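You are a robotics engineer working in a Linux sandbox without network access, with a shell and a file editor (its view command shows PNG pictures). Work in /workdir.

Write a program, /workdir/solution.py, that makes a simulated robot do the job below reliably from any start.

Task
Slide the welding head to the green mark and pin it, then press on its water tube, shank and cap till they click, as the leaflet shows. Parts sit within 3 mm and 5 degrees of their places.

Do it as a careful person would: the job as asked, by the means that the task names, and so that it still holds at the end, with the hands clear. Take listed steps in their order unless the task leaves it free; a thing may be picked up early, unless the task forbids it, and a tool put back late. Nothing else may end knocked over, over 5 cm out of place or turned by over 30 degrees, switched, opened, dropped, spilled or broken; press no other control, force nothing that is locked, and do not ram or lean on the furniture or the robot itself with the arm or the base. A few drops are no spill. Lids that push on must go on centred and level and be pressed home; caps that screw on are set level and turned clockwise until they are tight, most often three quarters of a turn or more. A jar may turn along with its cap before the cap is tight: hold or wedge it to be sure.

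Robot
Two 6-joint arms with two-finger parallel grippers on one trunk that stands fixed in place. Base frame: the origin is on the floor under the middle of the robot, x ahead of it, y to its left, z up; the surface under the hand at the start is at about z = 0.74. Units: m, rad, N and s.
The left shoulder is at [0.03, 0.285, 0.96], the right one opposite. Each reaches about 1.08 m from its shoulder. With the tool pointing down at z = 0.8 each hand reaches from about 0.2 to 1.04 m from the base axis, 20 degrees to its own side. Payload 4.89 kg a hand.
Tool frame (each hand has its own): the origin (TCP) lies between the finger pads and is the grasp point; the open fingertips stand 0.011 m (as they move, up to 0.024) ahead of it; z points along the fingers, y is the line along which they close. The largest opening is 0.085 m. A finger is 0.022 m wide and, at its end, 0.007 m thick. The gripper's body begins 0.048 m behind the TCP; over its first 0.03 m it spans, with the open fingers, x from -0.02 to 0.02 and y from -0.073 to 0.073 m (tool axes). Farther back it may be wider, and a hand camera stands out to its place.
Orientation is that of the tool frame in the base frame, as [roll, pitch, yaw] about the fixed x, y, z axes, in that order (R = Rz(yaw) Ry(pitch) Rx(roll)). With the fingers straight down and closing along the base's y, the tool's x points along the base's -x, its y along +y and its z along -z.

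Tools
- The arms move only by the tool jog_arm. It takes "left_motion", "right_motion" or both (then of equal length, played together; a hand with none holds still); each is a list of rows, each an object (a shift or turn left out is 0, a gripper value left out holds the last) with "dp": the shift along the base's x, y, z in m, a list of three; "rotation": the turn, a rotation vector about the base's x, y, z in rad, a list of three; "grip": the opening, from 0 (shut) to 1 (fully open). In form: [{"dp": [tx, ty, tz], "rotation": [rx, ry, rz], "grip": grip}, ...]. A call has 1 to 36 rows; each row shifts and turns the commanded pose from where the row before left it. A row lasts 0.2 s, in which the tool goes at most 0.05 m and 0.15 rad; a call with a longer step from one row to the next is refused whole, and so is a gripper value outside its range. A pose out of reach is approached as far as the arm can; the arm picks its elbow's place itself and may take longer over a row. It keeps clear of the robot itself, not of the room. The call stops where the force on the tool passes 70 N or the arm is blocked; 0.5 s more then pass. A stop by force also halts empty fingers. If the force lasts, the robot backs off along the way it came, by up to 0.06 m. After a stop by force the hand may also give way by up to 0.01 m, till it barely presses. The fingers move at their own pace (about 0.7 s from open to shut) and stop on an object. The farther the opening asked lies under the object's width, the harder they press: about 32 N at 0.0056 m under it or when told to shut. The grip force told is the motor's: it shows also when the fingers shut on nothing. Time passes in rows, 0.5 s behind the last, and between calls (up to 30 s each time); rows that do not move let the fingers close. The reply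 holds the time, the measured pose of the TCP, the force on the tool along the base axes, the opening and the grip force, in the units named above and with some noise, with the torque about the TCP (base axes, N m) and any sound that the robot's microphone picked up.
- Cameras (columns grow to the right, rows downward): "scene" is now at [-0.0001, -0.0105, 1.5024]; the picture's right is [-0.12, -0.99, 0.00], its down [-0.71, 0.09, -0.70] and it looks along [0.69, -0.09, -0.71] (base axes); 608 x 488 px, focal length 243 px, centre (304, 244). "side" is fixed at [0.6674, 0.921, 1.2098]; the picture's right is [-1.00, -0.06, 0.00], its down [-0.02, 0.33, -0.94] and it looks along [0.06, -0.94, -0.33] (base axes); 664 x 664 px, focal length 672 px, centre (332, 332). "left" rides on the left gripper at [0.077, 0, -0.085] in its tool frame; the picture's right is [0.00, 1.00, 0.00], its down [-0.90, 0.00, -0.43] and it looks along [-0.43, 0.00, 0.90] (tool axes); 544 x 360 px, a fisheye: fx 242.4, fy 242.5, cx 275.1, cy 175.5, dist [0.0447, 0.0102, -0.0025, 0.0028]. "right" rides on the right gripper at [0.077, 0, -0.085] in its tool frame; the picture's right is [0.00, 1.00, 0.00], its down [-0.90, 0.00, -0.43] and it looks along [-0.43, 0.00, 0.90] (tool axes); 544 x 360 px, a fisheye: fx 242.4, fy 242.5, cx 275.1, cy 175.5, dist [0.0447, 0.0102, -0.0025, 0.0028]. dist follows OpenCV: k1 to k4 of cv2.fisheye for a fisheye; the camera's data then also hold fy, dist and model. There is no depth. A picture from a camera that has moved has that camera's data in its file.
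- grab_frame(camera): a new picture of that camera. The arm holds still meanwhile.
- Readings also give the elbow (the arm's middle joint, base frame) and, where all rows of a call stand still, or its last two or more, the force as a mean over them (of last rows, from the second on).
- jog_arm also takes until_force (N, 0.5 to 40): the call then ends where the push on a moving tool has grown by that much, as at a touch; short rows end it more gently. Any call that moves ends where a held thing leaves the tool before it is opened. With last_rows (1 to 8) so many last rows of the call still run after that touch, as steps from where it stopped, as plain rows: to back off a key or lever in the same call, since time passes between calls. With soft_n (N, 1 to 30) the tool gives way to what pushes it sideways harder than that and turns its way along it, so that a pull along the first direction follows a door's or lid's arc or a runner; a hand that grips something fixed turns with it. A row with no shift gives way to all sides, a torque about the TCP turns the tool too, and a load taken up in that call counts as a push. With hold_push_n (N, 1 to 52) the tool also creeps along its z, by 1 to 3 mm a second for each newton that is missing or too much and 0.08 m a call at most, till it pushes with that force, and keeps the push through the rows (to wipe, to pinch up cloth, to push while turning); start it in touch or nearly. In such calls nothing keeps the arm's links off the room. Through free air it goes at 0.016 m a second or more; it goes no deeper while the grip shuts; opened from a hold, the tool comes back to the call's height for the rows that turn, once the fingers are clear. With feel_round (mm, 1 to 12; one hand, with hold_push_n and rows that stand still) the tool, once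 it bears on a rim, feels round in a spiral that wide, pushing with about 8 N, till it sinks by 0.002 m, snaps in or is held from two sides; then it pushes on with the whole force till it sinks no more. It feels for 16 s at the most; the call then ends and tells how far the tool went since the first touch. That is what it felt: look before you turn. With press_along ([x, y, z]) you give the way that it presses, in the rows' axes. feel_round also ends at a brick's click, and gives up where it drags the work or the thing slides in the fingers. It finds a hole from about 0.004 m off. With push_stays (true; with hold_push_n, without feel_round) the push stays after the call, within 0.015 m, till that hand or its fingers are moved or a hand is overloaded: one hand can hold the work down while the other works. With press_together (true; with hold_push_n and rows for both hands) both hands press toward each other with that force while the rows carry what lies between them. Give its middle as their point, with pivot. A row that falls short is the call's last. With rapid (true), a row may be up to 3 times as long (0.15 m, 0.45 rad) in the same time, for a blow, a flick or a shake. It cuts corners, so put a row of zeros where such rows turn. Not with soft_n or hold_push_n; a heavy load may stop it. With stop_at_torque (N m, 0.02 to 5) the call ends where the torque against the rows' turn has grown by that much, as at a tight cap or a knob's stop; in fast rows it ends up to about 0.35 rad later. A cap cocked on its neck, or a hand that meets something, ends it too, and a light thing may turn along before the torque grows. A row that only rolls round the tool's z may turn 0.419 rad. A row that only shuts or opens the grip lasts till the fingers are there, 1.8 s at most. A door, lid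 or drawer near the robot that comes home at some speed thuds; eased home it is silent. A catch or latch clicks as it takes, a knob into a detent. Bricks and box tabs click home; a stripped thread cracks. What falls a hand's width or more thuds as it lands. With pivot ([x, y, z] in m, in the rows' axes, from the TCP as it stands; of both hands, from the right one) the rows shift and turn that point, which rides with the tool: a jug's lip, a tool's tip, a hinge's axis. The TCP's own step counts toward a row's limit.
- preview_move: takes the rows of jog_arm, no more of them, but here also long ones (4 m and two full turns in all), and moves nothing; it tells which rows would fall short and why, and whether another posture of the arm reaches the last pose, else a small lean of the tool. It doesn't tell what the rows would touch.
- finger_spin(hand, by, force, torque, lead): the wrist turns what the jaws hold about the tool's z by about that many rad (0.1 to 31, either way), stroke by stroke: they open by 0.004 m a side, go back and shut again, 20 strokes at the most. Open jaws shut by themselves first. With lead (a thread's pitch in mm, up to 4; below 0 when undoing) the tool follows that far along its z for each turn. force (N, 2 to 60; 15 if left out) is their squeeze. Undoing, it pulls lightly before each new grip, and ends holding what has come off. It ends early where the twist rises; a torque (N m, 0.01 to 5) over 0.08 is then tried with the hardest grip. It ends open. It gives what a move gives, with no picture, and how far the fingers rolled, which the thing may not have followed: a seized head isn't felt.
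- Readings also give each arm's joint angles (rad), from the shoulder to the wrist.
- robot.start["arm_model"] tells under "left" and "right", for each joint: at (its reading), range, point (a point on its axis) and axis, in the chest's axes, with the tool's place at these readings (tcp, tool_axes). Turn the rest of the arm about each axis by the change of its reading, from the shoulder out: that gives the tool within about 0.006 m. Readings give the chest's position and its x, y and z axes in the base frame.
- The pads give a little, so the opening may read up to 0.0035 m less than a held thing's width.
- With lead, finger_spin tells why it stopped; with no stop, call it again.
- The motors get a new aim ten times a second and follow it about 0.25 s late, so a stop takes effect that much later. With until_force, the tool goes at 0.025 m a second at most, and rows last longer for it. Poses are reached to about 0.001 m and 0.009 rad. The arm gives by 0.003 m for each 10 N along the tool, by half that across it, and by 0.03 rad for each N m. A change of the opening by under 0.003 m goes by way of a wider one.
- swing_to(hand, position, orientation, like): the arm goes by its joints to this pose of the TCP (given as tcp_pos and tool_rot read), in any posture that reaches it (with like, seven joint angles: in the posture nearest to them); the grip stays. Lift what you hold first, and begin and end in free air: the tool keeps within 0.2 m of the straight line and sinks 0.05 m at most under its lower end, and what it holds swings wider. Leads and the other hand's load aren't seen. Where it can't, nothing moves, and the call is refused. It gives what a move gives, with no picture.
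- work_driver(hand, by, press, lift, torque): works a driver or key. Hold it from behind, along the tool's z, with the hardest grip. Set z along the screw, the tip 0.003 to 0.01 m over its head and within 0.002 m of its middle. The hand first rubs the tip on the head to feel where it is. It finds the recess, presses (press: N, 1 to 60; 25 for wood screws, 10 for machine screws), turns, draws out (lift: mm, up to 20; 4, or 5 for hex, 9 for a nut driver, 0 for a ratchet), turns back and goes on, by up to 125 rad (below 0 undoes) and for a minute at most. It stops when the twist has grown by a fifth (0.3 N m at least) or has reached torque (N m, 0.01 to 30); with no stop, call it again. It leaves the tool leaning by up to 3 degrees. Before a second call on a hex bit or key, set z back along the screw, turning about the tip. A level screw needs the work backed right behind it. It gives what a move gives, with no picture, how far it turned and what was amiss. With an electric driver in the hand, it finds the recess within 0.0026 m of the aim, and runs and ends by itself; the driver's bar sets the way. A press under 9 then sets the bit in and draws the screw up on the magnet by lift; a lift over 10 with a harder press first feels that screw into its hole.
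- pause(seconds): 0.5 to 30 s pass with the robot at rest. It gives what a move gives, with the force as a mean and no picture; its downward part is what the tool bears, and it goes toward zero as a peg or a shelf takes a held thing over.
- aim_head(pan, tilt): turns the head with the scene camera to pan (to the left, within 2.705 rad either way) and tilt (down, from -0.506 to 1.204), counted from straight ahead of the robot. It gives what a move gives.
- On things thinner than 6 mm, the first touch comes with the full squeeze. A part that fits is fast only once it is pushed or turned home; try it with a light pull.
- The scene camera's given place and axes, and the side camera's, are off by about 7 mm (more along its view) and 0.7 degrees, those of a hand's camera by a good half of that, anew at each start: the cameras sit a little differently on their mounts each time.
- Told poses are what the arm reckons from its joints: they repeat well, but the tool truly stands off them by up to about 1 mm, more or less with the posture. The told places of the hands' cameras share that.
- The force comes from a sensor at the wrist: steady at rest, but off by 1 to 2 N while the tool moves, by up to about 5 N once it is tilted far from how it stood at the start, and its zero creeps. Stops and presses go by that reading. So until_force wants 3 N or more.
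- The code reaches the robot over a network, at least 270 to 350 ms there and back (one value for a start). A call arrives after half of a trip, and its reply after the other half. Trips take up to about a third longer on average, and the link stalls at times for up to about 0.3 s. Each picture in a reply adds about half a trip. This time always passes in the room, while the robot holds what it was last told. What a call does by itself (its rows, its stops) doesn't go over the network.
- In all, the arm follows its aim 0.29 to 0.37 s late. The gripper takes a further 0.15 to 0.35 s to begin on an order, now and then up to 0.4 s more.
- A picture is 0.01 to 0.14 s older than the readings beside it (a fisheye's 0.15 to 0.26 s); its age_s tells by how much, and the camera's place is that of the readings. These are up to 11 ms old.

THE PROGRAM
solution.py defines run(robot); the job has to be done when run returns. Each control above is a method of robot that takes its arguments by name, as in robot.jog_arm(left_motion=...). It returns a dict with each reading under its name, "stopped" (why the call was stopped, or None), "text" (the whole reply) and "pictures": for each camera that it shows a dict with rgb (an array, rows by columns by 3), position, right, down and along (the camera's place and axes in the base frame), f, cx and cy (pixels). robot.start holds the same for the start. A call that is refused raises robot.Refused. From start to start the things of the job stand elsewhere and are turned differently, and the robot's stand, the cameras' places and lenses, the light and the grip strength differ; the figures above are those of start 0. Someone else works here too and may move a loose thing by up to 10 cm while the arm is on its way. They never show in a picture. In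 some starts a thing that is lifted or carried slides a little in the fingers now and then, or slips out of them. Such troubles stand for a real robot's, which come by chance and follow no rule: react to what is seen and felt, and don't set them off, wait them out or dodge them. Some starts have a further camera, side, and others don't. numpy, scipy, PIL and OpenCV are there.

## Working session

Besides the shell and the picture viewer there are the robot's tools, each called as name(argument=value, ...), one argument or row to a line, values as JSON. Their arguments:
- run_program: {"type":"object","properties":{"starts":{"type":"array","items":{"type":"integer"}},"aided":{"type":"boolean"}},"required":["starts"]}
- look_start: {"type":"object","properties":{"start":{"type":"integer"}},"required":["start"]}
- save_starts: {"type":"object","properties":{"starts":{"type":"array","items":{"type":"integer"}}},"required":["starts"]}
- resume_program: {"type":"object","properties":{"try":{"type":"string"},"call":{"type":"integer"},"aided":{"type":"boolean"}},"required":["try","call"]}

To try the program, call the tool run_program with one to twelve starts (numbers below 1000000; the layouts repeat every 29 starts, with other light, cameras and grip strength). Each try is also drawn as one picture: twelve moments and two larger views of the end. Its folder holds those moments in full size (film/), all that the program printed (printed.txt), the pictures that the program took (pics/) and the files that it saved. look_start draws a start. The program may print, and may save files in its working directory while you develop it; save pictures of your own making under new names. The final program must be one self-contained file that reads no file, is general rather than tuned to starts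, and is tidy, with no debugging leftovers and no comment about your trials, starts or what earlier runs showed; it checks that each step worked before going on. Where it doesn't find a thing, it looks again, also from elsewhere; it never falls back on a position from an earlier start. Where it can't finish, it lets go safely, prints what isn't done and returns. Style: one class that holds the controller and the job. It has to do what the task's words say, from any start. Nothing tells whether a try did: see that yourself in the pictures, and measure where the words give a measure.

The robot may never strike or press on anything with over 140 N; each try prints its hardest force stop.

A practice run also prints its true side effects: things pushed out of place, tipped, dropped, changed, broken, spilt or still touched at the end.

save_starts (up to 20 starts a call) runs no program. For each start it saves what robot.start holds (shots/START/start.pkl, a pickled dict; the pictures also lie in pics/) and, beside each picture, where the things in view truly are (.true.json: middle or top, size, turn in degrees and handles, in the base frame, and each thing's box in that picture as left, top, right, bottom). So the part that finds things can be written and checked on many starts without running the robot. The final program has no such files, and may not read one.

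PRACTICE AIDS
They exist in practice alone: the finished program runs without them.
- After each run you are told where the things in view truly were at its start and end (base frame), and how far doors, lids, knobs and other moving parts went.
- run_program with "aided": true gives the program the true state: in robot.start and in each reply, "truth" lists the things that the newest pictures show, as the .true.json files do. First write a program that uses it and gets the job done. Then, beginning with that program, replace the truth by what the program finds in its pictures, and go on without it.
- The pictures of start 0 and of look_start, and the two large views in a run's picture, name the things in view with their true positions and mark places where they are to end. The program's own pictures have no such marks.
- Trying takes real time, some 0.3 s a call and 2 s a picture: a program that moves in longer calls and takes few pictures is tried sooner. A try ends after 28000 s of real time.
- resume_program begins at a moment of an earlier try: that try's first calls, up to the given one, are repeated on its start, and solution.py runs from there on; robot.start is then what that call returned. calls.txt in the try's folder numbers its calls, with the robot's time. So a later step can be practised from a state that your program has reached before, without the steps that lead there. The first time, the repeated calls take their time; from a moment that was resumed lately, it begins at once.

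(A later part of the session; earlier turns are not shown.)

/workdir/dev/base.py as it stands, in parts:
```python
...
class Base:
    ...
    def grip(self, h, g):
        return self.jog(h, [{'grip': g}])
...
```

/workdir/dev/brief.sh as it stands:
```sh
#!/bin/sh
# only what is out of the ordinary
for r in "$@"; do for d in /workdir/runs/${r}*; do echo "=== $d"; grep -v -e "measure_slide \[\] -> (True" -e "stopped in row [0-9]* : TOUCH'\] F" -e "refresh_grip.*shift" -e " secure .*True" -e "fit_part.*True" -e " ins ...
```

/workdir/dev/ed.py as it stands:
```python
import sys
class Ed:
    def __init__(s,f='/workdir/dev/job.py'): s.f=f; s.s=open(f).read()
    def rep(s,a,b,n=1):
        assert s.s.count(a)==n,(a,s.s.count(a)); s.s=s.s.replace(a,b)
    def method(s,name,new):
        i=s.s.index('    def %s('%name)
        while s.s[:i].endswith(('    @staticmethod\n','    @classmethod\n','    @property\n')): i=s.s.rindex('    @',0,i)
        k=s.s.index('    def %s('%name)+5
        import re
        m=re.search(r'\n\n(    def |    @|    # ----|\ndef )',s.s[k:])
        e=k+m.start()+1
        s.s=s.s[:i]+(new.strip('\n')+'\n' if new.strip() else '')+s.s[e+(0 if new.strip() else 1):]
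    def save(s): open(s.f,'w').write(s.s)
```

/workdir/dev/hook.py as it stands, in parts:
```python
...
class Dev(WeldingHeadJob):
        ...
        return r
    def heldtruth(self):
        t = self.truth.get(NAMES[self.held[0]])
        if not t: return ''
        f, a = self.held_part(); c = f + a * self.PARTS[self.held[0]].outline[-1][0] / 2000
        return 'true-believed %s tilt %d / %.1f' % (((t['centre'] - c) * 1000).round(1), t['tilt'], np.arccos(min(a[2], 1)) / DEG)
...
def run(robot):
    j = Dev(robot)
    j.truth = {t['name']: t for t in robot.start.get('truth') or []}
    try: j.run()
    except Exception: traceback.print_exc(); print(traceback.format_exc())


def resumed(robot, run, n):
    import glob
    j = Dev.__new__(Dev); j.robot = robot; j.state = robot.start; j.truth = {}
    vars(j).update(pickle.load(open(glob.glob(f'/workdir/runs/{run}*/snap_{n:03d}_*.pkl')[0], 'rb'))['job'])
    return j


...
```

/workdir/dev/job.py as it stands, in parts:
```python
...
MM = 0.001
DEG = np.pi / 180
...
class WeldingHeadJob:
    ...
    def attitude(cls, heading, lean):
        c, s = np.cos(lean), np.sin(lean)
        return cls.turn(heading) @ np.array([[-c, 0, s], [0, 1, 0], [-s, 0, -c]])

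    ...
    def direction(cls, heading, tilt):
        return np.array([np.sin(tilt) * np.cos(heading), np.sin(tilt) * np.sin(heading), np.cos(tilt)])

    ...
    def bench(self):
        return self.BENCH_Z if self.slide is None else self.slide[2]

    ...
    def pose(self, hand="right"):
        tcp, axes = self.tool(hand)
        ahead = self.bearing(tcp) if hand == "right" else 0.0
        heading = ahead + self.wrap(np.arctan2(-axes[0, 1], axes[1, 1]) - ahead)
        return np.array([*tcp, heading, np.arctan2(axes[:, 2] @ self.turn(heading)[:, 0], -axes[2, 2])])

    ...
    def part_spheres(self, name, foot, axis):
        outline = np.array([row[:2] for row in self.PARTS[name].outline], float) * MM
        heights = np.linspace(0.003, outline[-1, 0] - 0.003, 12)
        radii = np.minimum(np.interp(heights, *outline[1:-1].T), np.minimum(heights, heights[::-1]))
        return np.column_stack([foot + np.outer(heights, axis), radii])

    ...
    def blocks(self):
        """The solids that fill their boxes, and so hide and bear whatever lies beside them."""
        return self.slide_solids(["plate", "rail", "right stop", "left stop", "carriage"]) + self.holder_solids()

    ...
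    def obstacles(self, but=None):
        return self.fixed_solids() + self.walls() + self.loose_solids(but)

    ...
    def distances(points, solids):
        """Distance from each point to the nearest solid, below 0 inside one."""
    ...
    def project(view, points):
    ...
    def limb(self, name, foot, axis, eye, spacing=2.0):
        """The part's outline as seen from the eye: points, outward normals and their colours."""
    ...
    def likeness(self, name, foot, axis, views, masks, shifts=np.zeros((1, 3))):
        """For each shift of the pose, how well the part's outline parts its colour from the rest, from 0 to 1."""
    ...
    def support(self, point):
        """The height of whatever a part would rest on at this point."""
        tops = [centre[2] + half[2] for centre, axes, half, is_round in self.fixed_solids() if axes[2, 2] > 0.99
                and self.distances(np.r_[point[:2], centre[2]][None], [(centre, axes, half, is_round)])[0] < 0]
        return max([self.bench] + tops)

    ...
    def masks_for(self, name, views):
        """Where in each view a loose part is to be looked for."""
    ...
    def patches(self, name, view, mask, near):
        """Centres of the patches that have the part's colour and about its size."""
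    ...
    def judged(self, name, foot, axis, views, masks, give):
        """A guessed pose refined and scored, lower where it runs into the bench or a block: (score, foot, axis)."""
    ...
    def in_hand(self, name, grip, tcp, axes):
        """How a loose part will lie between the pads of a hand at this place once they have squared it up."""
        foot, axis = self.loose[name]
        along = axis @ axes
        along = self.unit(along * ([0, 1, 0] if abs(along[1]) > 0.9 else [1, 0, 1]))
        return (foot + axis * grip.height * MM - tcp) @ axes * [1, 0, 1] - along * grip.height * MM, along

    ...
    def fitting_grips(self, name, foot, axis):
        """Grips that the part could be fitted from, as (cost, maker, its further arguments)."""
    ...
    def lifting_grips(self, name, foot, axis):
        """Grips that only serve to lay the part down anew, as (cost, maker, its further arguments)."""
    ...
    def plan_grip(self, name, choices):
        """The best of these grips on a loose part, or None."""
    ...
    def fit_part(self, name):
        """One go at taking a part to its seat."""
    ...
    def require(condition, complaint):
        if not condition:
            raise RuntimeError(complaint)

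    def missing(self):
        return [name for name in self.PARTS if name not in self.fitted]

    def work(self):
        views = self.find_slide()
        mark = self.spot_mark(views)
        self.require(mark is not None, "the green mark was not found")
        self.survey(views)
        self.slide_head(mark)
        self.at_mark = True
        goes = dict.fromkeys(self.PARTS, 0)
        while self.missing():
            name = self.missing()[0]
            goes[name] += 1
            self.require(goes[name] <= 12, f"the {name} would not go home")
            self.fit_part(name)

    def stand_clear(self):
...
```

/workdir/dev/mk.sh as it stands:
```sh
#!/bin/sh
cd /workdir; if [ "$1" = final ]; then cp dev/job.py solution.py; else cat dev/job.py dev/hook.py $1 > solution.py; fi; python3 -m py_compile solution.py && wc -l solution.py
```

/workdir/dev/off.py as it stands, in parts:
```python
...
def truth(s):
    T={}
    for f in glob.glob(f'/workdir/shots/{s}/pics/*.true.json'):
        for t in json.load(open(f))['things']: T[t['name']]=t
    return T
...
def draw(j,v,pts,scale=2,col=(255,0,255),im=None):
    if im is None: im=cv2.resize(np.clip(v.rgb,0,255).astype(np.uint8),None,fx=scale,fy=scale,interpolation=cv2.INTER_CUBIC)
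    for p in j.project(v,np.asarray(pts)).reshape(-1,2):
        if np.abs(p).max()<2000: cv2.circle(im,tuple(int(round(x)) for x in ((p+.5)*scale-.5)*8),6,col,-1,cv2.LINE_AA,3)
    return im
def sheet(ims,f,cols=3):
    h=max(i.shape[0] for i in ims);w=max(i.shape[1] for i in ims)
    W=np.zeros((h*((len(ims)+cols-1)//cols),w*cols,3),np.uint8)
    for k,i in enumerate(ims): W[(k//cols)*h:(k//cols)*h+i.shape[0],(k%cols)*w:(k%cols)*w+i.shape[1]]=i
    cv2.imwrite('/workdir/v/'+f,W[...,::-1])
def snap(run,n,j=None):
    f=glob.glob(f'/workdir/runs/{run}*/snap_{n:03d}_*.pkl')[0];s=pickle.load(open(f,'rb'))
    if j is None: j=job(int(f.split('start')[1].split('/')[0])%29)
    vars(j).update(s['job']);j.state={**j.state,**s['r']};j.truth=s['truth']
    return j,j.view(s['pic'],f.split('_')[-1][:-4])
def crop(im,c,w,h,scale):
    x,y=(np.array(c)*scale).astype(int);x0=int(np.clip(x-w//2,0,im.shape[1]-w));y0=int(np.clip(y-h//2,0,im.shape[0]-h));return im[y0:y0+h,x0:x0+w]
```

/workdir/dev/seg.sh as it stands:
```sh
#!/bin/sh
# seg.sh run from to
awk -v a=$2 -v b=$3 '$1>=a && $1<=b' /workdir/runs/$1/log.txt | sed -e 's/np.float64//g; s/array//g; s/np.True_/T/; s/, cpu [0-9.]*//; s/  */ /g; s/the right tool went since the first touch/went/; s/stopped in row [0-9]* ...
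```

```bash
cd /workdir; python3 - <<'E'
import sys; sys.path.insert(0,'dev')
from ed import Ed
e=Ed()
e.rep('''        self.at_mark = True
        goes = dict.fromkeys(self.PARTS, 0)
''','''        self.at_mark = True
        self.fit_parts()
''')
e.rep('''        while self.missing():
            name = self.missing()[0]
            goes[name] += 1
            self.require(goes[name] <= 12, f"the {name} would not go home")
            self.fit_part(name)
''','')
e.rep('''    def work(self):''','''    def fit_parts(self):
        goes = dict.fromkeys(self.PARTS, 0)
        while self.missing():
            name = self.missing()[0]
            goes[name] += 1
            self.require(goes[name] <= 16, f"the {name} would not go home")
            self.fit_part(name)

    def work(self):''')
e.save()
e=Ed('/workdir/dev/hook.py')
e.rep('''    try: j.run()
    except Exception: traceback.print_exc(); print(traceback.format_exc())
''','''    j.run()
''')
e.rep('''    def heldtruth(self):''','''    def work(self):
        try: super().work() if self.slide is None else self.fit_parts()
        except RuntimeError: raise
        except Exception: print(traceback.format_exc()); raise
    def heldtruth(self):''')
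e.save()
E
cat > dev/go.sh <<'E'
#!/bin/sh
# go.sh run snap [python statements] : build a solution that resumes the job from a snapshot
cd /workdir; printf "\n\ndef run(robot):\n    j = resumed(robot, '$1', $2)\n    $3\n    j.run()\n" > dev/x_go.py; cat $4 dev/x_go.py > dev/x_go2.py; dev/mk.sh dev/x_go2.py
E
chmod +x dev/go.sh; dev/go.sh 024_start22 30 pass /dev/null; sed -n 94,96p runs/024_start22/calls.txt
```

```text
1790 solution.py
94 219.8 s grab_frame
95 222.8 s jog_arm
96 225.5 s jog_arm
```

resume_program(
  try="runs/024_start22",
  call=95,
  aided=true,
)

```text
start 22: the program ran to its end; ended at 768 s after 233 calls; force stops 0; side effects: none; picture: runs/025_start22/film.png
truly, at the start (base frame, m): locking pin middle [0.798, -0.241, 0.765], turned -26.0 degrees; brass water tube middle [0.641, -0.128, 0.78], turned -73.0 degrees; copper shank middle [0.824, -0.313, 0.788], turned -100.0 degrees; copper tip cap middle [0.733, -0.203, 0.75], turned -141.0 degrees; welding head middle [0.765, 0.174, 0.792], slid to 0.0 (shut 0.0, open 0.05); grey parts holder middle [0.641, -0.128, 0.752], turned -73.0 degrees
truly, at the end (base frame, m): locking pin middle [0.743, 0.005, 0.777], turned 5.0 degrees; brass water tube middle [0.765, 0.051, 0.834], turned -134.0 degrees; copper shank middle [0.765, 0.051, 0.85], turned -113.0 degrees; copper tip cap middle [0.765, 0.051, 0.899], turned 148.0 degrees; grey parts holder middle [0.621, -0.136, 0.752], turned -88.0 degrees
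truly, parts that move: welding head slides from 0 (shut) to 50 (open) mm: 0 at the start, -0.9 to 50.3 on the way, 49.3 at the end
Done: the head is pinned at the mark, and tube, shank and cap have clicked home.
```

```bash
cd /workdir; W=250 dev/seg.sh 025_start22 0 560 | grep -v -e " pic " -e "'TOUCH'\] F" | sed 's/| shank.*//' | cut -c1-210
```

```text
 244.6 c105 inspect ['tube'] -> (True, 'shank [ 0.825 -0.312 0.789] t0 err [0.6 0.8 0.6] t0 | cap [ 0.733 -0.202 0.75 ] t0 err [ 0.1 0.6 -0.1] t0 | tube [ 0.696 -0.166 0.743] t91 err [ 0.8 0.9 -0.2] t90') (pic 
 272.8 c116 inspect ['tube'] -> (True, 'shank [ 0.825 -0.312 0.789] t0 err [0.6 0.8 0.6] t0 | cap [ 0.733 -0.202 0.75 ] t0 err [0.2 0.5 0.2] t0 | tube [ 0.695 -0.167 0.743] t91 err [-0.2 0.4 -0.1] t90') (pic 40
 272.8 c116 plan_grip ['tube'] -> LIFT head -38 lean 0 h 6 open 34 w 6 cost 5.7 (pic 40)
 293.8 c123 TRUTH moved tube [0.695, -0.167, 0.743] -> [0.686, -0.173, 0.743] 90 -128.0
 293.8 c123 TRUTH moved grey parts 0 -88.0
 296.0 c124 pick ['tube'] -> (True, 0.0057, 40.9, ([-6.2828, 0. , 21.1883])) (pic 42)
 309.1 c125 . {} ['heard: thud', 'the held thing left the tool'] F [-0.4, 0.3, 0.7] w 0.0 foot-seat [-242.3 33.3 61.3]
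 309.1 c125 travel [] -> FAILED [ 0.5224 0.0783 0.7944 1.326 -0.0212] at [ 0.5218 0.0784 0.8826 1.3246 -0.019 ] (pic 42)
 309.1 c125 set_down [] -> None (pic 42)
 309.1 c125 fit_part ['tube'] -> no (pic 42)
 333.0 c138 inspect ['tube'] -> (True, 'shank [ 0.825 -0.312 0.789] t0 err [0.6 0.8 0.6] t0 | cap [ 0.733 -0.202 0.75 ] t0 err [0.2 0.5 0.2] t0 | tube [0.539 0.005 0.741] t89 err [ 1.1 -0.7 -2.1] t90') (pic 47)
 358.6 c149 inspect ['tube'] -> (True, 'shank [ 0.825 -0.312 0.789] t0 err [0.6 0.8 0.6] t0 | cap [ 0.733 -0.202 0.75 ] t0 err [0.2 0.5 0.2] t0 | tube [0.539 0.006 0.741] t91 err [ 1.2 -0.1 -1.6] t90') (pic 52)
 358.6 c149 plan_grip ['tube'] -> fit head -122 lean -41 h 46 open 26 w 6 cost 1.8 (pic 52)
 378.6 c157 pick ['tube'] -> (True, 0.0061, 41.0, ([24.7308, 0. , 53.4646])) (pic 54)
 384.8 c159 measure_slide [] -> (False, [3, 4], ([ 0.7655, 0.0505, 0.74 , -0.0021]), (0.0003)) (pic 55)
 384.8 c159 check_in_hand [] -> (T, ([24.5131, 0.0154, 53.5513]), (50.3), 'true-believed [-0.8 -0.2 0.5] tilt 179 / 0.2') (pic 55)
 388.0 c160 aim_part [] -> (True, 'foot-seat [ 0. 0.8 40.7]', ([-0., 50.])) (pic 55)
 404.7 c169 . {'push': 7} [] F [0.4, 1.7, 7.0] w 0.0057 foot-seat [ 0.5 -0.1 -1.1]
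 429.0 c175 tap_round [] -> 0 (pic 55)
 429.0 c175 push_home [] -> (False, 'foot-seat [ 1.2 -2.7 0.5]') (pic 55)
 434.4 c178 check_in_hand [] -> (T, ([24.1247, -1.3606, 53.2672]), (50.3), 'true-believed [-1.2 1.1 0.5] tilt 178 / 0.1') (pic 56)
 437.7 c179 aim_part [] -> (True, 'foot-seat [-0.1 0. 41. ]', ([-0., 50.])) (pic 56)
 453.8 c188 . {'push': 7} [] F [0.4, 1.6, 6.6] w 0.0061 foot-seat [0.9 0.5 0.6]
 478.6 c194 tap_round [] -> 0 (pic 56)
 478.6 c194 push_home [] -> (False, 'foot-seat [ 2.3 -1.3 -0.4]') (pic 56)
 502.0 c201 set_down [] -> None (pic 56)
 502.0 c201 fit_part ['tube'] -> no (pic 56)
 525.9 c213 inspect ['tube'] -> (True, 'shank [ 0.825 -0.312 0.789] t0 err [0.6 0.8 0.6] t0 | cap [ 0.733 -0.202 0.75 ] t0 err [0.2 0.5 0.2] t0 | tube [0.516 0.05 0.741] t89 err [ 0.9 0.5 -1.8] t90') (pic 61)
 525.9 c213 plan_grip ['tube'] -> fit head -103 lean -39 h 46 open 26 w 6 cost 1.7 (pic 61)
 546.9 c221 pick ['tube'] -> (True, 0.0057, 41.2, ([24.0997, 0. , 53.4657])) (pic 63)
 552.7 c223 check_in_hand [] -> (T, ([24.7329, -0.2297, 53.1537]), (50.6), 'true-believed [-1.5 -0.1 -0.4] tilt 0 / 0.7') (pic 64)
 556.0 c224 aim_part [] -> (True, 'foot-seat [ 0.3 0.8 41.1]', ([ 0., 51.])) (pic 64)
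```

```bash
cd /workdir/dev; cat > p7.py <<'E'
from ed import Ed
e=Ed()
e.rep('''            spheres = self.part_spheres(name, foot, axis)
            gaps = np.minimum(self.distances(spheres[:, :3], self.blocks()), spheres[:, 2] - self.bench) - spheres[:, 3]
            score -= 0.05 * max(-gaps.min() / MM - 3, 0)
''','''            score -= 0.05 * max(self.overlap(name, foot, axis, self.blocks()) / MM - 3, 0)
''')
e.rep('''    def in_sight(self''','''    def overlap(self, name, foot, axis, solids):
        """How deep a part in this pose would run into the solids or the bench."""
        spheres = self.part_spheres(name, foot, axis)
        gaps = np.minimum(self.distances(spheres[:, :3], solids), spheres[:, 2] - self.bench)
        return max((spheres[:, 3] - gaps).max(), 0)

    def in_sight(self''')
e.rep('''        solids, fittings = self.obstacles(but=name), {}
''','''        solids, fittings = self.obstacles(but=name), {}
        sunk = self.overlap(name, *self.loose[name], solids)
''')
e.rep('''            if grip.direct:
                foot, axis = self.in_hand(name, grip, grip.pose[:3], self.attitude(*grip.pose[3:]))
                key''','''            tcp, axes = grip.pose[:3], self.attitude(*grip.pose[3:])
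            foot, axis = self.in_hand(name, grip, tcp, axes)
            if not grip.direct:
                cost += 2 * max(self.overlap(name, tcp + axes @ foot, axes @ axis, solids) - sunk, 0) / MM
            else:
                key''')
e.rep("floor = min(self.support(crossing), foot[2]) + 0.001","floor = min(self.support(crossing), foot[2]) + 0.0007")
e.rep("point[2] - part.width / 2 * MM) - 0.001","point[2] - part.width / 2 * MM) - 0.0005")
e.save()
E
python3 p7.py; python3 t11.py 2>&1 | tail -20; python3 - <<'E'
from off import *
j,v=snap('025_start22',40)
p=j.loose['tube'];g=j.plan_grip('tube',j.fitting_grips('tube',*p)+j.lifting_grips('tube',*p));print(g and (g.direct,(g.pose[3:]/DEG).round(),g.height,g.opening,g.cost))
E
./mk.sh
```

```text
tube plate side (False, array([-0.,  0.]), 34.0, 'w', 68, 'open', 80, 13.0) 11.5
tube plate end (False, array([90.,  0.]), 34.0, 'w', 68, 'open', 80, 13.4) 9.7
tube rail side (False, array([45.,  0.]), 20, 'w', 6, 'open', 50, 21.5) 11.6
tube trough (False, array([90.,  0.]), 34.0, 'w', 68, 'open', 80, 7.9) 3.1
tube far side None 10.4
pin plate side (False, array([-0.,  0.]), 25.5, 'w', 51, 'open', 71, 6.8) 1.0
pin plate end (False, array([90.,  0.]), 25.5, 'w', 51, 'open', 71, 10.1) 2.6
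pin rail side (False, array([45., 15.]), 39, 'w', 23, 'open', 75, 8.4) 2.1
pin trough (False, array([90.,  0.]), 25.5, 'w', 51, 'open', 71, 7.3) 1.1
pin far side (False, array([-0.,  0.]), 25.5, 'w', 51, 'open', 71, 7.1) 1.1
cap plate side (False, array([-0.,  0.]), 10.0, 'w', 20, 'open', 40, 7.4) 2.0
cap plate end (False, array([90.,  0.]), 10.0, 'w', 20, 'open', 40, 8.3) 2.4
cap rail side (False, array([-0.,  0.]), 10.0, 'w', 20, 'open', 27, 14.6) 5.5
cap trough (False, array([90.,  0.]), 10.0, 'w', 20, 'open', 40, 9.0) 3.6
cap far side (False, array([-0.,  0.]), 10.0, 'w', 20, 'open', 40, 8.4) 3.1
shank plate side (False, array([-90., -45.]), 45, 'w', 24, 'open', 37, 11.0) 8.2
shank plate end (False, array([-0.,  0.]), 60, 'w', 24, 'open', 32, 10.9) 6.5
shank rail side (False, array([45., 30.]), 45, 'w', 24, 'open', 77, 20.9) 8.8
shank trough (False, array([-45.,   0.]), 45, 'w', 24, 'open', 77, 36.2) 7.8
shank far side (False, array([90., 15.]), 45, 'w', 24, 'open', 37, 9.7) 6.2
(False, array([-59.,   0.]), 6, np.float64(0.013000000000000006), np.float64(9.600466879566738))
1792 solution.py
```

run_program(
  starts=[20,25,26,27,28,10],
  aided=true,
)

```text
start 20: the program ran to its end; ended at 365 s after 173 calls; force stops 0; side effects: none; picture: runs/026_start20/film.png
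truly, at the start (base frame, m): locking pin middle [0.679, -0.094, 0.765], turned -83.0 degrees; brass water tube middle [0.419, -0.083, 0.78], turned -71.0 degrees; copper shank middle [0.656, -0.162, 0.788], turned -28.0 degrees; copper tip cap middle [0.791, -0.085, 0.75], turned 171.0 degrees; welding head middle [0.565, 0.175, 0.792], slid to 0.0 (shut 0.0, open 0.05); leaflet middle [0.775, 0.304, 0.873], turned -78.0 degrees
truly, at the end (base frame, m): locking pin middle [0.543, 0.005, 0.777], turned -62.0 degrees; brass water tube middle [0.565, 0.051, 0.834], turned -116.0 degrees; copper shank middle [0.565, 0.051, 0.85], turned -52.0 degrees; copper tip cap middle [0.565, 0.051, 0.899], turned -176.0 degrees; grey parts holder middle [0.42, -0.084, 0.752], turned -71.0 degrees
truly, parts that move: welding head slides from 0 (shut) to 50 (open) mm: 0 at the start, 0 to 50.2 on the way, 49.3 at the end
Done: the head is pinned at the mark, and tube, shank and cap have clicked home.

start 25: the program ran to its end; ended at 291 s after 145 calls; force stops 0; side effects: none; picture: runs/026_start25/film.png
truly, at the start (base frame, m): locking pin middle [0.747, -0.051, 0.765], turned -152.0 degrees; brass water tube middle [0.79, -0.185, 0.78], turned -94.0 degrees; copper shank middle [0.94, -0.17, 0.788], turned 105.0 degrees; copper tip cap middle [0.804, -0.297, 0.75], turned -29.0 degrees; welding head middle [0.865, 0.175, 0.792], slid to 0.0 (shut 0.0, open 0.05)
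truly, at the end (base frame, m): locking pin middle [0.843, 0.005, 0.776], turned -136.0 degrees; brass water tube middle [0.865, 0.05, 0.834], turned -108.0 degrees; copper shank middle [0.865, 0.05, 0.85], turned 89.0 degrees; copper tip cap middle [0.865, 0.05, 0.899], turned -35.0 degrees; welding head middle [0.865, 0.125, 0.792], slid to 0.0496 (shut 0.0, open 0.05); leaflet middle [1.095, 0.248, 0.873], turned -79.0 degrees
truly, parts that move: welding head slides from 0 (shut) to 50 (open) mm: 0 at the start, -1.3 to 50.9 on the way, 49.6 at the end
Done: the head is pinned at the mark, and tube, shank and cap have clicked home.

start 26: the program ran to its end; ended at 858 s after 381 calls; force stops 0; side effects: none; picture: runs/026_start26/film.png
truly, at the start (base frame, m): locking pin middle [0.526, -0.296, 0.765], turned 55.0 degrees; brass water tube middle [0.571, -0.182, 0.78], turned -75.0 degrees; copper shank middle [0.849, -0.088, 0.788], turned 85.0 degrees; copper tip cap middle [0.838, -0.255, 0.75], turned -166.0 degrees; welding head middle [0.665, 0.175, 0.792], slid to 0.0 (shut 0.0, open 0.05); grey parts holder middle [0.571, -0.182, 0.752], turned -75.0 degrees
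truly, at the end (base frame, m): locking pin middle [0.643, 0.005, 0.777], turned 79.0 degrees; brass water tube middle [0.665, 0.051, 0.834], turned -163.0 degrees; copper shank middle [0.665, 0.051, 0.85], turned -120.0 degrees; copper tip cap middle [0.665, 0.051, 0.899], turned 4.0 degrees; grey parts holder middle [0.571, -0.182, 0.752], turned -75.0 degrees
truly, parts that move: welding head slides from 0 (shut) to 50 (open) mm: 0 at the start, -0.4 to 50.9 on the way, 49.2 at the end
Done: the head is pinned at the mark, and tube, shank and cap have clicked home.

start 27: the program ran to its end; ended at 294 s after 144 calls; force stops 0; side effects: none; picture: runs/026_start27/film.png
truly, at the start (base frame, m): locking pin middle [0.653, -0.162, 0.765], turned -102.0 degrees; brass water tube middle [0.809, -0.172, 0.78], turned -87.0 degrees; copper shank middle [0.707, -0.094, 0.788], turned -148.0 degrees; copper tip cap middle [0.871, -0.138, 0.75], turned -46.0 degrees; grey parts holder middle [0.809, -0.172, 0.752], turned -87.0 degrees; welding head middle [0.865, 0.174, 0.792], slid to 0.0 (shut 0.0, open 0.05)
truly, at the end (base frame, m): locking pin middle [0.843, 0.004, 0.776], turned -81.0 degrees; brass water tube middle [0.865, 0.049, 0.834], turned -106.0 degrees; copper shank middle [0.865, 0.049, 0.85], turned -176.0 degrees; copper tip cap middle [0.865, 0.049, 0.899], turned -65.0 degrees; welding head middle [0.865, 0.124, 0.792], slid to 0.0507 (shut 0.0, open 0.05); leaflet middle [1.15, 0.329, 0.873], turned -69.0 degrees
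truly, parts that move: welding head slides from 0 (shut) to 50 (open) mm: 0 at the start, -0.8 to 50.7 on the way, 50.7 at the end
Done: the head is pinned at the mark, and tube, shank and cap have clicked home.

start 28: the program ran to its end; ended at 331 s after 150 calls; force stops 0; side effects: none; picture: runs/026_start28/film.png
truly, at the start (base frame, m): locking pin middle [0.593, -0.257, 0.765], turned -105.0 degrees; brass water tube middle [0.479, -0.218, 0.78], turned -121.0 degrees; copper shank middle [0.826, -0.047, 0.788], turned -44.0 degrees; copper tip cap middle [0.723, -0.105, 0.75], turned -148.0 degrees; welding head middle [0.565, 0.175, 0.792], slid to 0.0 (shut 0.0, open 0.05); grey parts holder middle [0.479, -0.218, 0.752], turned -121.0 degrees; leaflet middle [0.832, 0.286, 0.873], turned -83.0 degrees
truly, at the end (base frame, m): locking pin middle [0.543, 0.005, 0.776], turned -175.0 degrees; brass water tube middle [0.611, 0.065, 0.78], turned 6.0 degrees; copper shank middle [0.826, -0.047, 0.788], turned -44.0 degrees; copper tip cap middle [0.723, -0.105, 0.75], turned -148.0 degrees; grey parts holder middle [0.478, -0.218, 0.752], turned -121.0 degrees
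truly, parts that move: welding head slides from 0 (shut) to 50 (open) mm: 0 at the start, -0.2 to 50.5 on the way, 50.5 at the end
Stopped: there is no room to take the tube. Not done: tube, shank, cap.

start 10: the program ran to its end; ended at 301 s after 144 calls; force stops 0; side effects: none; picture: runs/026_start10/film.png
truly, at the start (base frame, m): locking pin middle [0.811, -0.054, 0.773], turned 140.0 degrees; brass water tube middle [0.674, -0.191, 0.78], turned -61.0 degrees; copper shank middle [0.834, -0.161, 0.788], turned -156.0 degrees; copper tip cap middle [0.692, -0.316, 0.75], turned -81.0 degrees; grey parts holder middle [0.674, -0.191, 0.752], turned -61.0 degrees; welding head middle [0.765, 0.174, 0.792], slid to 0.0 (shut 0.0, open 0.05)
truly, at the end (base frame, m): locking pin middle [0.743, 0.005, 0.777], turned 162.0 degrees; brass water tube middle [0.765, 0.051, 0.834], turned -79.0 degrees; copper shank middle [0.765, 0.051, 0.85], turned -175.0 degrees; copper tip cap middle [0.765, 0.051, 0.899], turned -90.0 degrees; grey parts holder middle [0.674, -0.191, 0.752], turned -61.0 degrees
truly, parts that move: welding head slides from 0 (shut) to 50 (open) mm: 0 at the start, 0 to 50.8 on the way, 49.3 at the end
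Done: the head is pinned at the mark, and tube, shank and cap have clicked home.
```

```bash
cd /workdir; cat > dev/b2.sh <<'E'
#!/bin/sh
W=${W:-170} /workdir/dev/brief.sh "$@" | grep -v -e "check_in_hand \[\] -> (T" -e survey -e slide_head -e "aim_part" -e "fit_part" -e "seen_on_seat.*(\[0., 0., 1.\])" -e "spot_propped.*\[\] " -e "plan_grip.*lean 20 .*cost 0\." | sed 's/(pic \([0-9]*\))/#\1/; s/stopped in row [0-9]* : //; s/the right tool went since the first touch/went/; s/it sank and bears again, or is held from two sides/SANK/'
E
chmod +x dev/b2.sh; dev/b2.sh 026_start28 026_start26 026_start20
```

```text
=== /workdir/runs/026_start28
 86.1 c39 . {} ['the held thing left the tool'] F [0.9, 0.4, -0.5] w 0.0 foot-seat [ 47.6 -250.8 107.1]
 86.1 c39 travel [] -> FAILED [ 0.5411 -0.0481 0.9205 0.7871 0.3468] at [ 0.5879 -0.2474 0.9201 0.3234 0.345 ] #14
 107.4 c51 plan_grip ['pin'] -> fit head 95 lean -40 h 39 open 43 w 23 cost 1.1 #19
 135.1 c60 measure_slide [] -> (False, [3], ([0.5653, 0.0493, 0.7397, 0.0017]), (-0.0001)) #22
 153.8 c70 push_home [] -> (True, 'foot-seat [0.1 1. 0.7]') #22
 191.5 c90 look_at [] -> NO VIEW (([0.5637, 0.0498, 0.7735]), (0.1398691315016719), 0.20943951023931956, 0.23) #28
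 191.5 c90 look_at [] -> NO VIEW (([0.5637, 0.0498, 0.7735]), (1.3615996078977024), 0.20943951023931956, 0.23) #28
 191.5 c90 look_at [] -> NO VIEW (([0.5637, 0.0498, 0.7735]), (0.7507343696996872), -0.4363323129985824, 0.23) #28
 191.5 c90 look_at [] -> NO VIEW (([0.5637, 0.0498, 0.7735]), (2.1469977712951507), -0.17453292519943295, 0.23) #28
 191.5 c90 look_at [] -> NO VIEW (([0.5637, 0.0498, 0.7735]), (-0.6455290318957764), -0.17453292519943295, 0.23) #28
 191.5 c90 inspect ['tube'] -> (False, 'shank [ 0.826 -0.047 0.788] t0 err [-0.3 -0.2 0.2] t0 | cap [ 0.723 -0.105 0.75 ] t0 err [-0. 0.2 -0.3] t0 holder [ 0.4766 -0.2176
 195.7 c91 . {} ['the held thing left the tool'] F [-0.4, 1.0, 0.3] w 0.0 
 299.3 c148 spot_propped ['tube'] -> [((0.57), 49), ((0.35), 29)] #53
 299.3 c148 plan_grip ['tube'] -> None #53
=== /workdir/runs/026_start26
 111.9 c51 push_home [] -> (True, 'foot-seat [0.5 0.3 0.5]') #15
 150.3 c71 . {} ['heard: thud, thud', 'the held thing left the tool'] F [0.3, 0.3, 0.5] w 0.0 foot-seat [ 0. 0.9 73. ]
 150.3 c71 travel [] -> FAILED [ 0.6609 0.0498 0.9029 -0.0003 0.3503] at [ 0.6608 0.0503 0.9349 -0.0057 0.352 ] #21
 150.3 c71 look_at [] -> NO VIEW (([0.6643, 0.0509, 0.7735]), (0.05132249418395629), 0.20943951023931956, 0.23) #21
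 150.3 c71 look_at [] -> NO VIEW (([0.6643, 0.0509, 0.7735]), (1.273052970579987), 0.20943951023931956, 0.23) #21
 150.3 c71 look_at [] -> NO VIEW (([0.6643, 0.0509, 0.7735]), (0.6621877323819716), -0.4363323129985824, 0.23) #21
 150.3 c71 look_at [] -> NO VIEW (([0.6643, 0.0509, 0.7735]), (2.058451133977435), -0.17453292519943295, 0.23) #21
 150.3 c71 look_at [] -> NO VIEW (([0.6643, 0.0509, 0.7735]), (-0.734075669213492), -0.17453292519943295, 0.23) #21
 150.3 c71 inspect ['tube'] -> (False, 'shank [ 0.847 -0.088 0.788] t0 err [-1.8 -0.1 0. ] t0 | cap [ 0.836 -0.255 0.75 ] t0 err [-2. 0.1 -0.3] t0 holder [ 0.5674 -0.1827
 180.9 c85 plan_grip ['tube'] -> fit head 80 lean -40 h 46 open 26 w 6 cost 0.9 #27
 203.4 c93 . {} ['the held thing left the tool'] F [-0.5, -2.1, 0.0] w 0.0 foot-seat [ -22.4 -276.1 -32.3]
 203.4 c93 pick ['tube'] -> (False, 0.0, 26.1, None) #29
 228.7 c106 plan_grip ['tube'] -> fit head 81 lean -40 h 38 open 26 w 6 cost 0.7 #34
 274.2 c125 push_home [] -> (True, 'foot-seat [-0.2 -0.2 -0.2]') #37
 309.9 c142 . {} ['heard: thud', 'the held thing left the tool'] F [1.8, 0.5, -0.5] w 0.0 foot-seat [ 23.6 -101.1 84.2]
 309.9 c142 travel [] -> FAILED [ 0.6607 -0.0446 0.9496 -0.0004 0.3433] at [ 0.6841 -0.0511 0.9478 0.0498 0.347 ] #42
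 360.2 c166 plan_grip ['shank'] -> LIFT head 111 lean 0 h 45 open 37 w 24 cost 6.3 #52
 385.4 c175 pick ['shank'] -> (False, 0.0395, 0.0, None) #54
 414.9 c189 plan_grip ['shank'] -> LIFT head 110 lean 30 h 45 open 37 w 24 cost 6.7 #59
 441.2 c198 pick ['shank'] -> (False, 0.0395, 0.2, None) #61
 472.0 c212 plan_grip ['shank'] -> LIFT head 88 lean 0 h 45 open 54 w 24 cost 7.3 #66
 514.3 c226 set_down [] -> None #68
 537.8 c239 plan_grip ['shank'] -> fit head 46 lean -43 h 38 open 44 w 24 cost 0.0 #73
 562.3 c248 . {} ['heard: thud', 'the held thing left the tool'] F [1.4, 0.6, 0.2] w 0.0 foot-seat [-44.8 -85.2 86.1]
 562.3 c248 travel [] -> FAILED [ 0.6493 -0.0446 0.9466 -0.0004 0.8746] at [ 0.6208 -0.0346 0.9484 0.1335 0.605 ] #75
 608.4 c272 plan_grip ['shank'] -> fit head 87 lean -33 h 38 open 44 w 24 cost 1.0 #85
 658.8 c292 push_home [] -> (True, 'foot-seat [ 0.8 -0.3 2.5]') #88
 697.6 c310 . {} ['heard: thud', 'the held thing left the tool'] F [2.0, 0.3, -0.3] w 0.0 foot-seat [ 15.2 -113. 29.2]
 697.6 c310 travel [] -> FAILED [ 0.6605 -0.0443 0.9471 -0.0003 0.349 ] at [ 0.6756 -0.0625 0.9463 0.0168 0.351 ] #93
 717.8 c321 plan_grip ['cap'] -> LIFT head 88 lean 0 h 10.0 open 40 w 20 cost 7.6 #98
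 757.3 c335 set_down [] -> None #100
 781.6 c348 plan_grip ['cap'] -> fit head -76 lean -27 h 4.5 open 36 w 16 cost 1.3 #105
 822.2 c367 . {'hold_push_n': 8, 'feel_round': 4} ['went: [0.0016, 0.0015, -0.0085]', 'it sank and bears again, or
 826.0 c369 push_home [] -> (True, 'foot-seat [1.1 0.6 0.7]') #108
 853.2 c379 press_top ['cap'] -> 0.0001705378214507114 #109
=== /workdir/runs/026_start20
 131.0 c55 . {'hold_push_n': 8, 'feel_round': 4} ['went: [0.0013, 0.0032, -0.0003]', 'it sank and bears again, or 
 134.7 c57 push_home [] -> (True, 'foot-seat [1.7 2.6 0.2]') #17
 162.7 c69 press_top ['pin'] -> 0.0011834377428528997 #18
 206.8 c93 push_home [] -> (True, 'foot-seat [-0.5 -1.2 0.4]') #23
 267.3 c122 push_home [] -> (True, 'foot-seat [ 0.6 -0.4 -0.1]') #29
 295.3 c136 TRUTH moved copper tip cap [0.791, -0.085, 0.75] -> [0.857, -0.156, 0.75] 0 -157.0
 295.3 c137 follow_part ['cap'] -> LOST #34
 298.5 c138 pick ['cap'] -> (False, 0.036, 0.0, None) #34
 350.6 c166 push_home [] -> (True, 'foot-seat [ 0.2 -0.6 0.5]') #41
```

View /workdir/runs/026_start28/film.png

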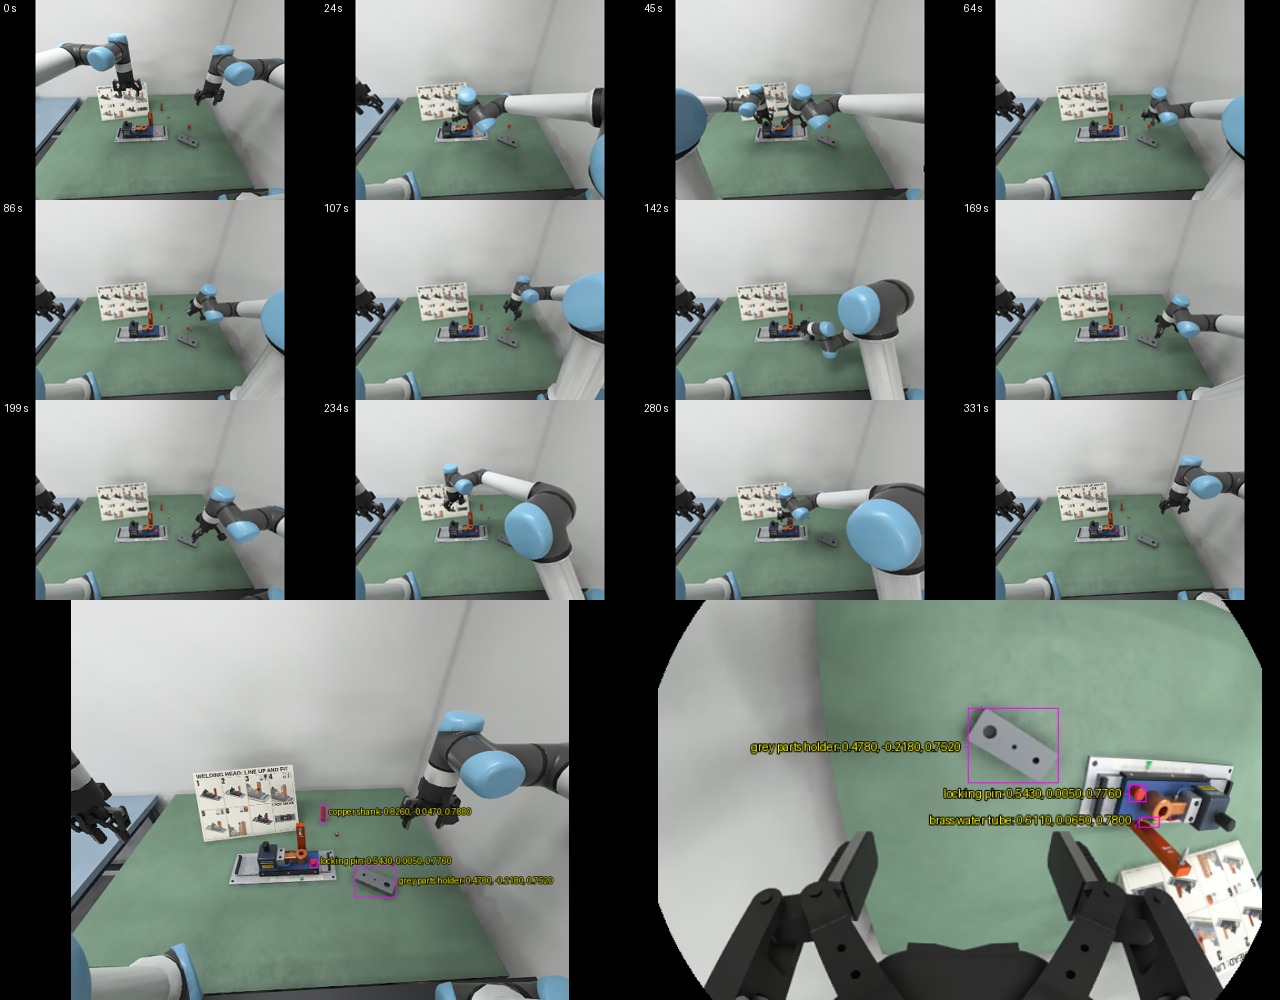

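```bash
cd /workdir/dev; W=230 ./seg.sh 026_start28 180 300 | grep -v "NO VIEW" | sed 's/shank \[.*cap \[[^|]*//' ; W=200 ./seg.sh 026_start20 100 165;  cat > t13.py <<'E'
from off import *
ims=[];j=None
for n in (43,44,49,50,51,53):
    j,v=snap('026_start28',n,j)
    c=np.array(j.truth['brass water tube']['centre'])
    im=draw(j,v,[c],3);ims.append(crop(im,j.project(v,c),420,360,3))
sheet(ims,'a.png');print(j.truth['brass water tube'])
E
python3 t13.py
```

```text
 184.3 c87 pick ['tube'] -> (True, 0.0059, 20.0, ([18.5576, 0. , 59.5381])) (pic 27)
 187.8 c89 pic 28 true-believed [-0.5 0.6 0.4] tilt 0 / 0.4
 187.8 c89 check_in_hand [] -> (T, ([19.3959, -0.1632, 59.8463]), (19.9), 'true-believed [-0.1 0.8 1. ] tilt 0 / 0.3') (pic 28)
 191.5 c90 aim_part [] -> (False, '', ([ 0., 20.])) (pic 28)
 191.5 c90 fit_part ['tube'] -> no (pic 28)
 191.5 c90 inspect ['tube'] -> (False, '
 195.7 c91 . {} ['the held thing left the tool'] F [-0.4, 1.0, 0.3] w 0.0 
 299.3 c148 spot_propped ['tube'] -> [((0.57), 49), ((0.35), 29)] (pic 53)
 299.3 c148 inspect ['tube'] -> (True, '| tube [0.615 0.072 0.782] t131 err [3.6 6.8 1.5] t102') (pic 53)
 299.3 c148 plan_grip ['tube'] -> None (pic 53)
 104.9 c44 pick ['pin'] -> (True, 0.0231, 26.3, ([18.8362, 0. , 60.4623])) (pic 16)
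 108.2 c46 pic 17 true-believed [-0.9 0.4 0.3] tilt 2 / 0.2
 108.2 c46 check_in_hand [] -> (T, ([18.423 , -1.1945, 61.0065]), (19.4), 'true-believed [-2.1 0.9 0.6] tilt 2 / 0.5') (pic 17)
 111.3 c47 aim_part [] -> (True, 'foot-seat [ 0.4 -0. 48.8]', ([45., 19.])) (pic 17)
 119.3 c53 . {'uf': 4} ['TOUCH'] F [0.1, 0.0, -0.2] w 0.0227 foot-seat [ 1.3 -0.2 25.1]
 120.7 c54 . {'uf': 4} ['TOUCH'] F [0.8, -0.2, 0.4] w 0.0227 foot-seat [ 0.6 -0.4 25.1]
 131.0 c55 . {'push': 8, 'feel_round': 4} ['went: [0.0013, 0.0032, -0.0003]', 'SANK'] F [0.1, -0.6, 0.9] w 0.0227 foot-seat [1.8 2.8 0.4]
 132.6 c56 . {'uf': 4} ['TOUCH'] F [0.6, 0.1, 0.3] w 0.0227 foot-seat [1.7 2.6 0.3]
 134.7 c57 . {'push': 6} [] F [-1.3, -0.9, 6.1] w 0.0227 foot-seat [1.7 2.6 0.2]
 134.7 c57 push_home [] -> (True, 'foot-seat [1.7 2.6 0.2]') (pic 17)
 143.0 c62 seen_on_seat ['pin'] -> (([0.5437, 0.0037, 0.7537]), ([0., 0., 1.])) (pic 18)
 154.7 c65 . {'uf': 4} ['TOUCH'] F [0.2, -0.6, 0.8] w 0.0 
 156.3 c66 . {'uf': 4} ['TOUCH'] F [0.4, -0.5, 1.2] w 0.0 
 157.8 c67 . {'uf': 4} ['TOUCH'] F [0.1, -0.2, 0.7] w 0.0 
 160.4 c68 . {'push': 10} [] F [-1.8, -1.8, 9.1] w 0.0 
 162.7 c69 press_top ['pin'] -> 0.0011834377428528997 (pic 18)
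 162.7 c69 fit_part ['pin'] -> True (pic 18)
{'name': 'brass water tube', 'centre': [0.611, 0.065, 0.78], 'size': [0.006, 0.006, 0.068], 'yaw': 6.0, 'tilt': 102, 'foot_top_z': [0.769, 0.791]}
```

View /workdir/v/a.png

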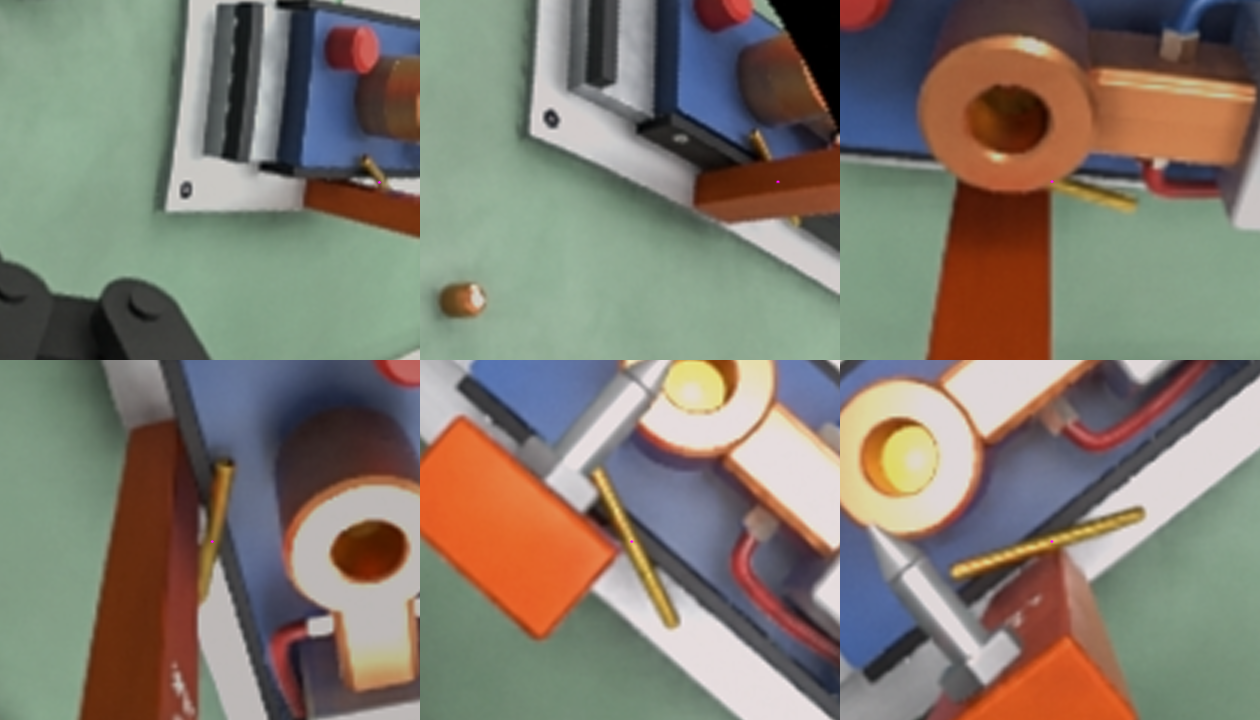

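```bash
cd /workdir/dev; W=260 ./seg.sh 026_start26 310 515 | grep -v -e "NO VIEW" -e " pic " | sed 's/cap \[[^|]*|//' | cut -c1-170; cat > t15.py <<'E'
from off import *
j=None;vs=[]
for n in (49,50,51,52,53):
    j,v=snap('026_start28',n,j);vs.append(v)
c=np.array(j.truth['brass water tube']['centre'])
ms=j.masks_for('tube',vs)
best=max(((j.likeness('tube',c-j.direction(h*DEG,78*DEG)*.034,j.direction(h*DEG,78*DEG),vs,ms)[0],h) for h in range(0,360,5)));print(best)
a=j.direction(best[1]*DEG,78*DEG);s,f,a=j.judged('tube',c-a*.034,a,vs,ms,4);print(s,f+a*.034-c,a,[round(j.likeness('tube',f,a,[v],[m])[0],2) for v,m in zip(vs,ms)])
print([j.patches('tube',v,m,c) for v,m in zip(vs,ms)])
j.loose['tube']=p=(f,a);g=j.plan_grip('tube',j.fitting_grips('tube',*p)+j.lifting_grips('tube',*p));print(g and (g.direct,(g.pose[3:]/DEG).round(),g.height,g.opening,g.cost))
ims=[]
for v,m in zip(vs,ms):
    im=np.clip(v.rgb,0,255).astype(np.uint8);im[m==0]//=3;im[v.maps['brass']>0.4]=(255,0,255);ims.append(crop(cv2.resize(im,None,fx=2,fy=2),j.project(v,c),320,300,2))
j=None
for n in (52,54,59):
    j,v=snap('026_start26',n,j);c=np.array(j.truth['copper shank']['centre'])
    ims.append(crop(draw(j,v,j.limb('shank',*j.loose['shank'],v.eye)[0] if n==54 else [c]),j.project(v,c),320,300,2))
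sheet(ims,'a.png',4)
E
python3 t15.py
```

```text
 330.5 c153 inspect ['shank'] -> (True, ' shank [ 0.758 -0.01 0.752] t93 err [-2.3 0.5 -0.6] t92') (pic 47)
 360.2 c166 inspect ['shank'] -> (True, ' shank [ 0.758 -0.01 0.752] t93 err [-2.1 0.6 -0.6] t92') (pic 52)
 360.2 c166 plan_grip ['shank'] -> LIFT head 111 lean 0 h 45 open 37 w 24 cost 6.3 (pic 52)
 385.4 c175 pick ['shank'] -> (False, 0.0395, 0.0, None) (pic 54)
 385.4 c175 fit_part ['shank'] -> no (pic 54)
 414.9 c189 inspect ['shank'] -> (True, ' shank [ 0.757 -0.01 0.752] t93 err [-1.8 0.7 -1.2] t93') (pic 59)
 414.9 c189 plan_grip ['shank'] -> LIFT head 110 lean 30 h 45 open 37 w 24 cost 6.7 (pic 59)
 441.2 c198 pick ['shank'] -> (False, 0.0395, 0.2, None) (pic 61)
 441.2 c198 fit_part ['shank'] -> no (pic 61)
 472.0 c212 inspect ['shank'] -> (True, ' shank [ 0.756 -0.01 0.752] t94 err [-1.8 1. -0.9] t93') (pic 66)
 472.0 c212 plan_grip ['shank'] -> LIFT head 88 lean 0 h 45 open 54 w 24 cost 7.3 (pic 66)
 496.9 c220 pick ['shank'] -> (True, 0.0237, 33.8, ([45.0391, 0. , 19.7381])) (pic 68)
 507.6 c222 . {'uf': 3} ['TOUCH'] F [1.0, 0.4, -3.1] w 0.0237 foot-seat [-231.2 -81.7 -48. ]
 509.0 c223 . {'uf': 3} ['TOUCH'] F [1.2, 0.2, -2.8] w 0.0237 foot-seat [-231.2 -81.7 -48. ]
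 514.3 c226 set_down [] -> None (pic 68)
 514.3 c226 fit_part ['shank'] -> no (pic 68)
(np.float64(0.6982353601635566), 250)
0.6829306825919337 [ 0.0008 -0.0004  0.    ] [-0.3294 -0.9042  0.2719] [np.float64(0.1), np.float64(0.08), np.float64(0.72), np.float64(0.04), np.float64(0.79)]
[[array([285.2833, 174.75  ])], [array([278.5294, 147.8824]), array([276.4167, 168.5   ])], [array([281.3176, 187.0471]), array([267.4943, 158.6782])], [], [array([289.7342, 166.0506]), array([255.5405, 176.2162])]]
None
```

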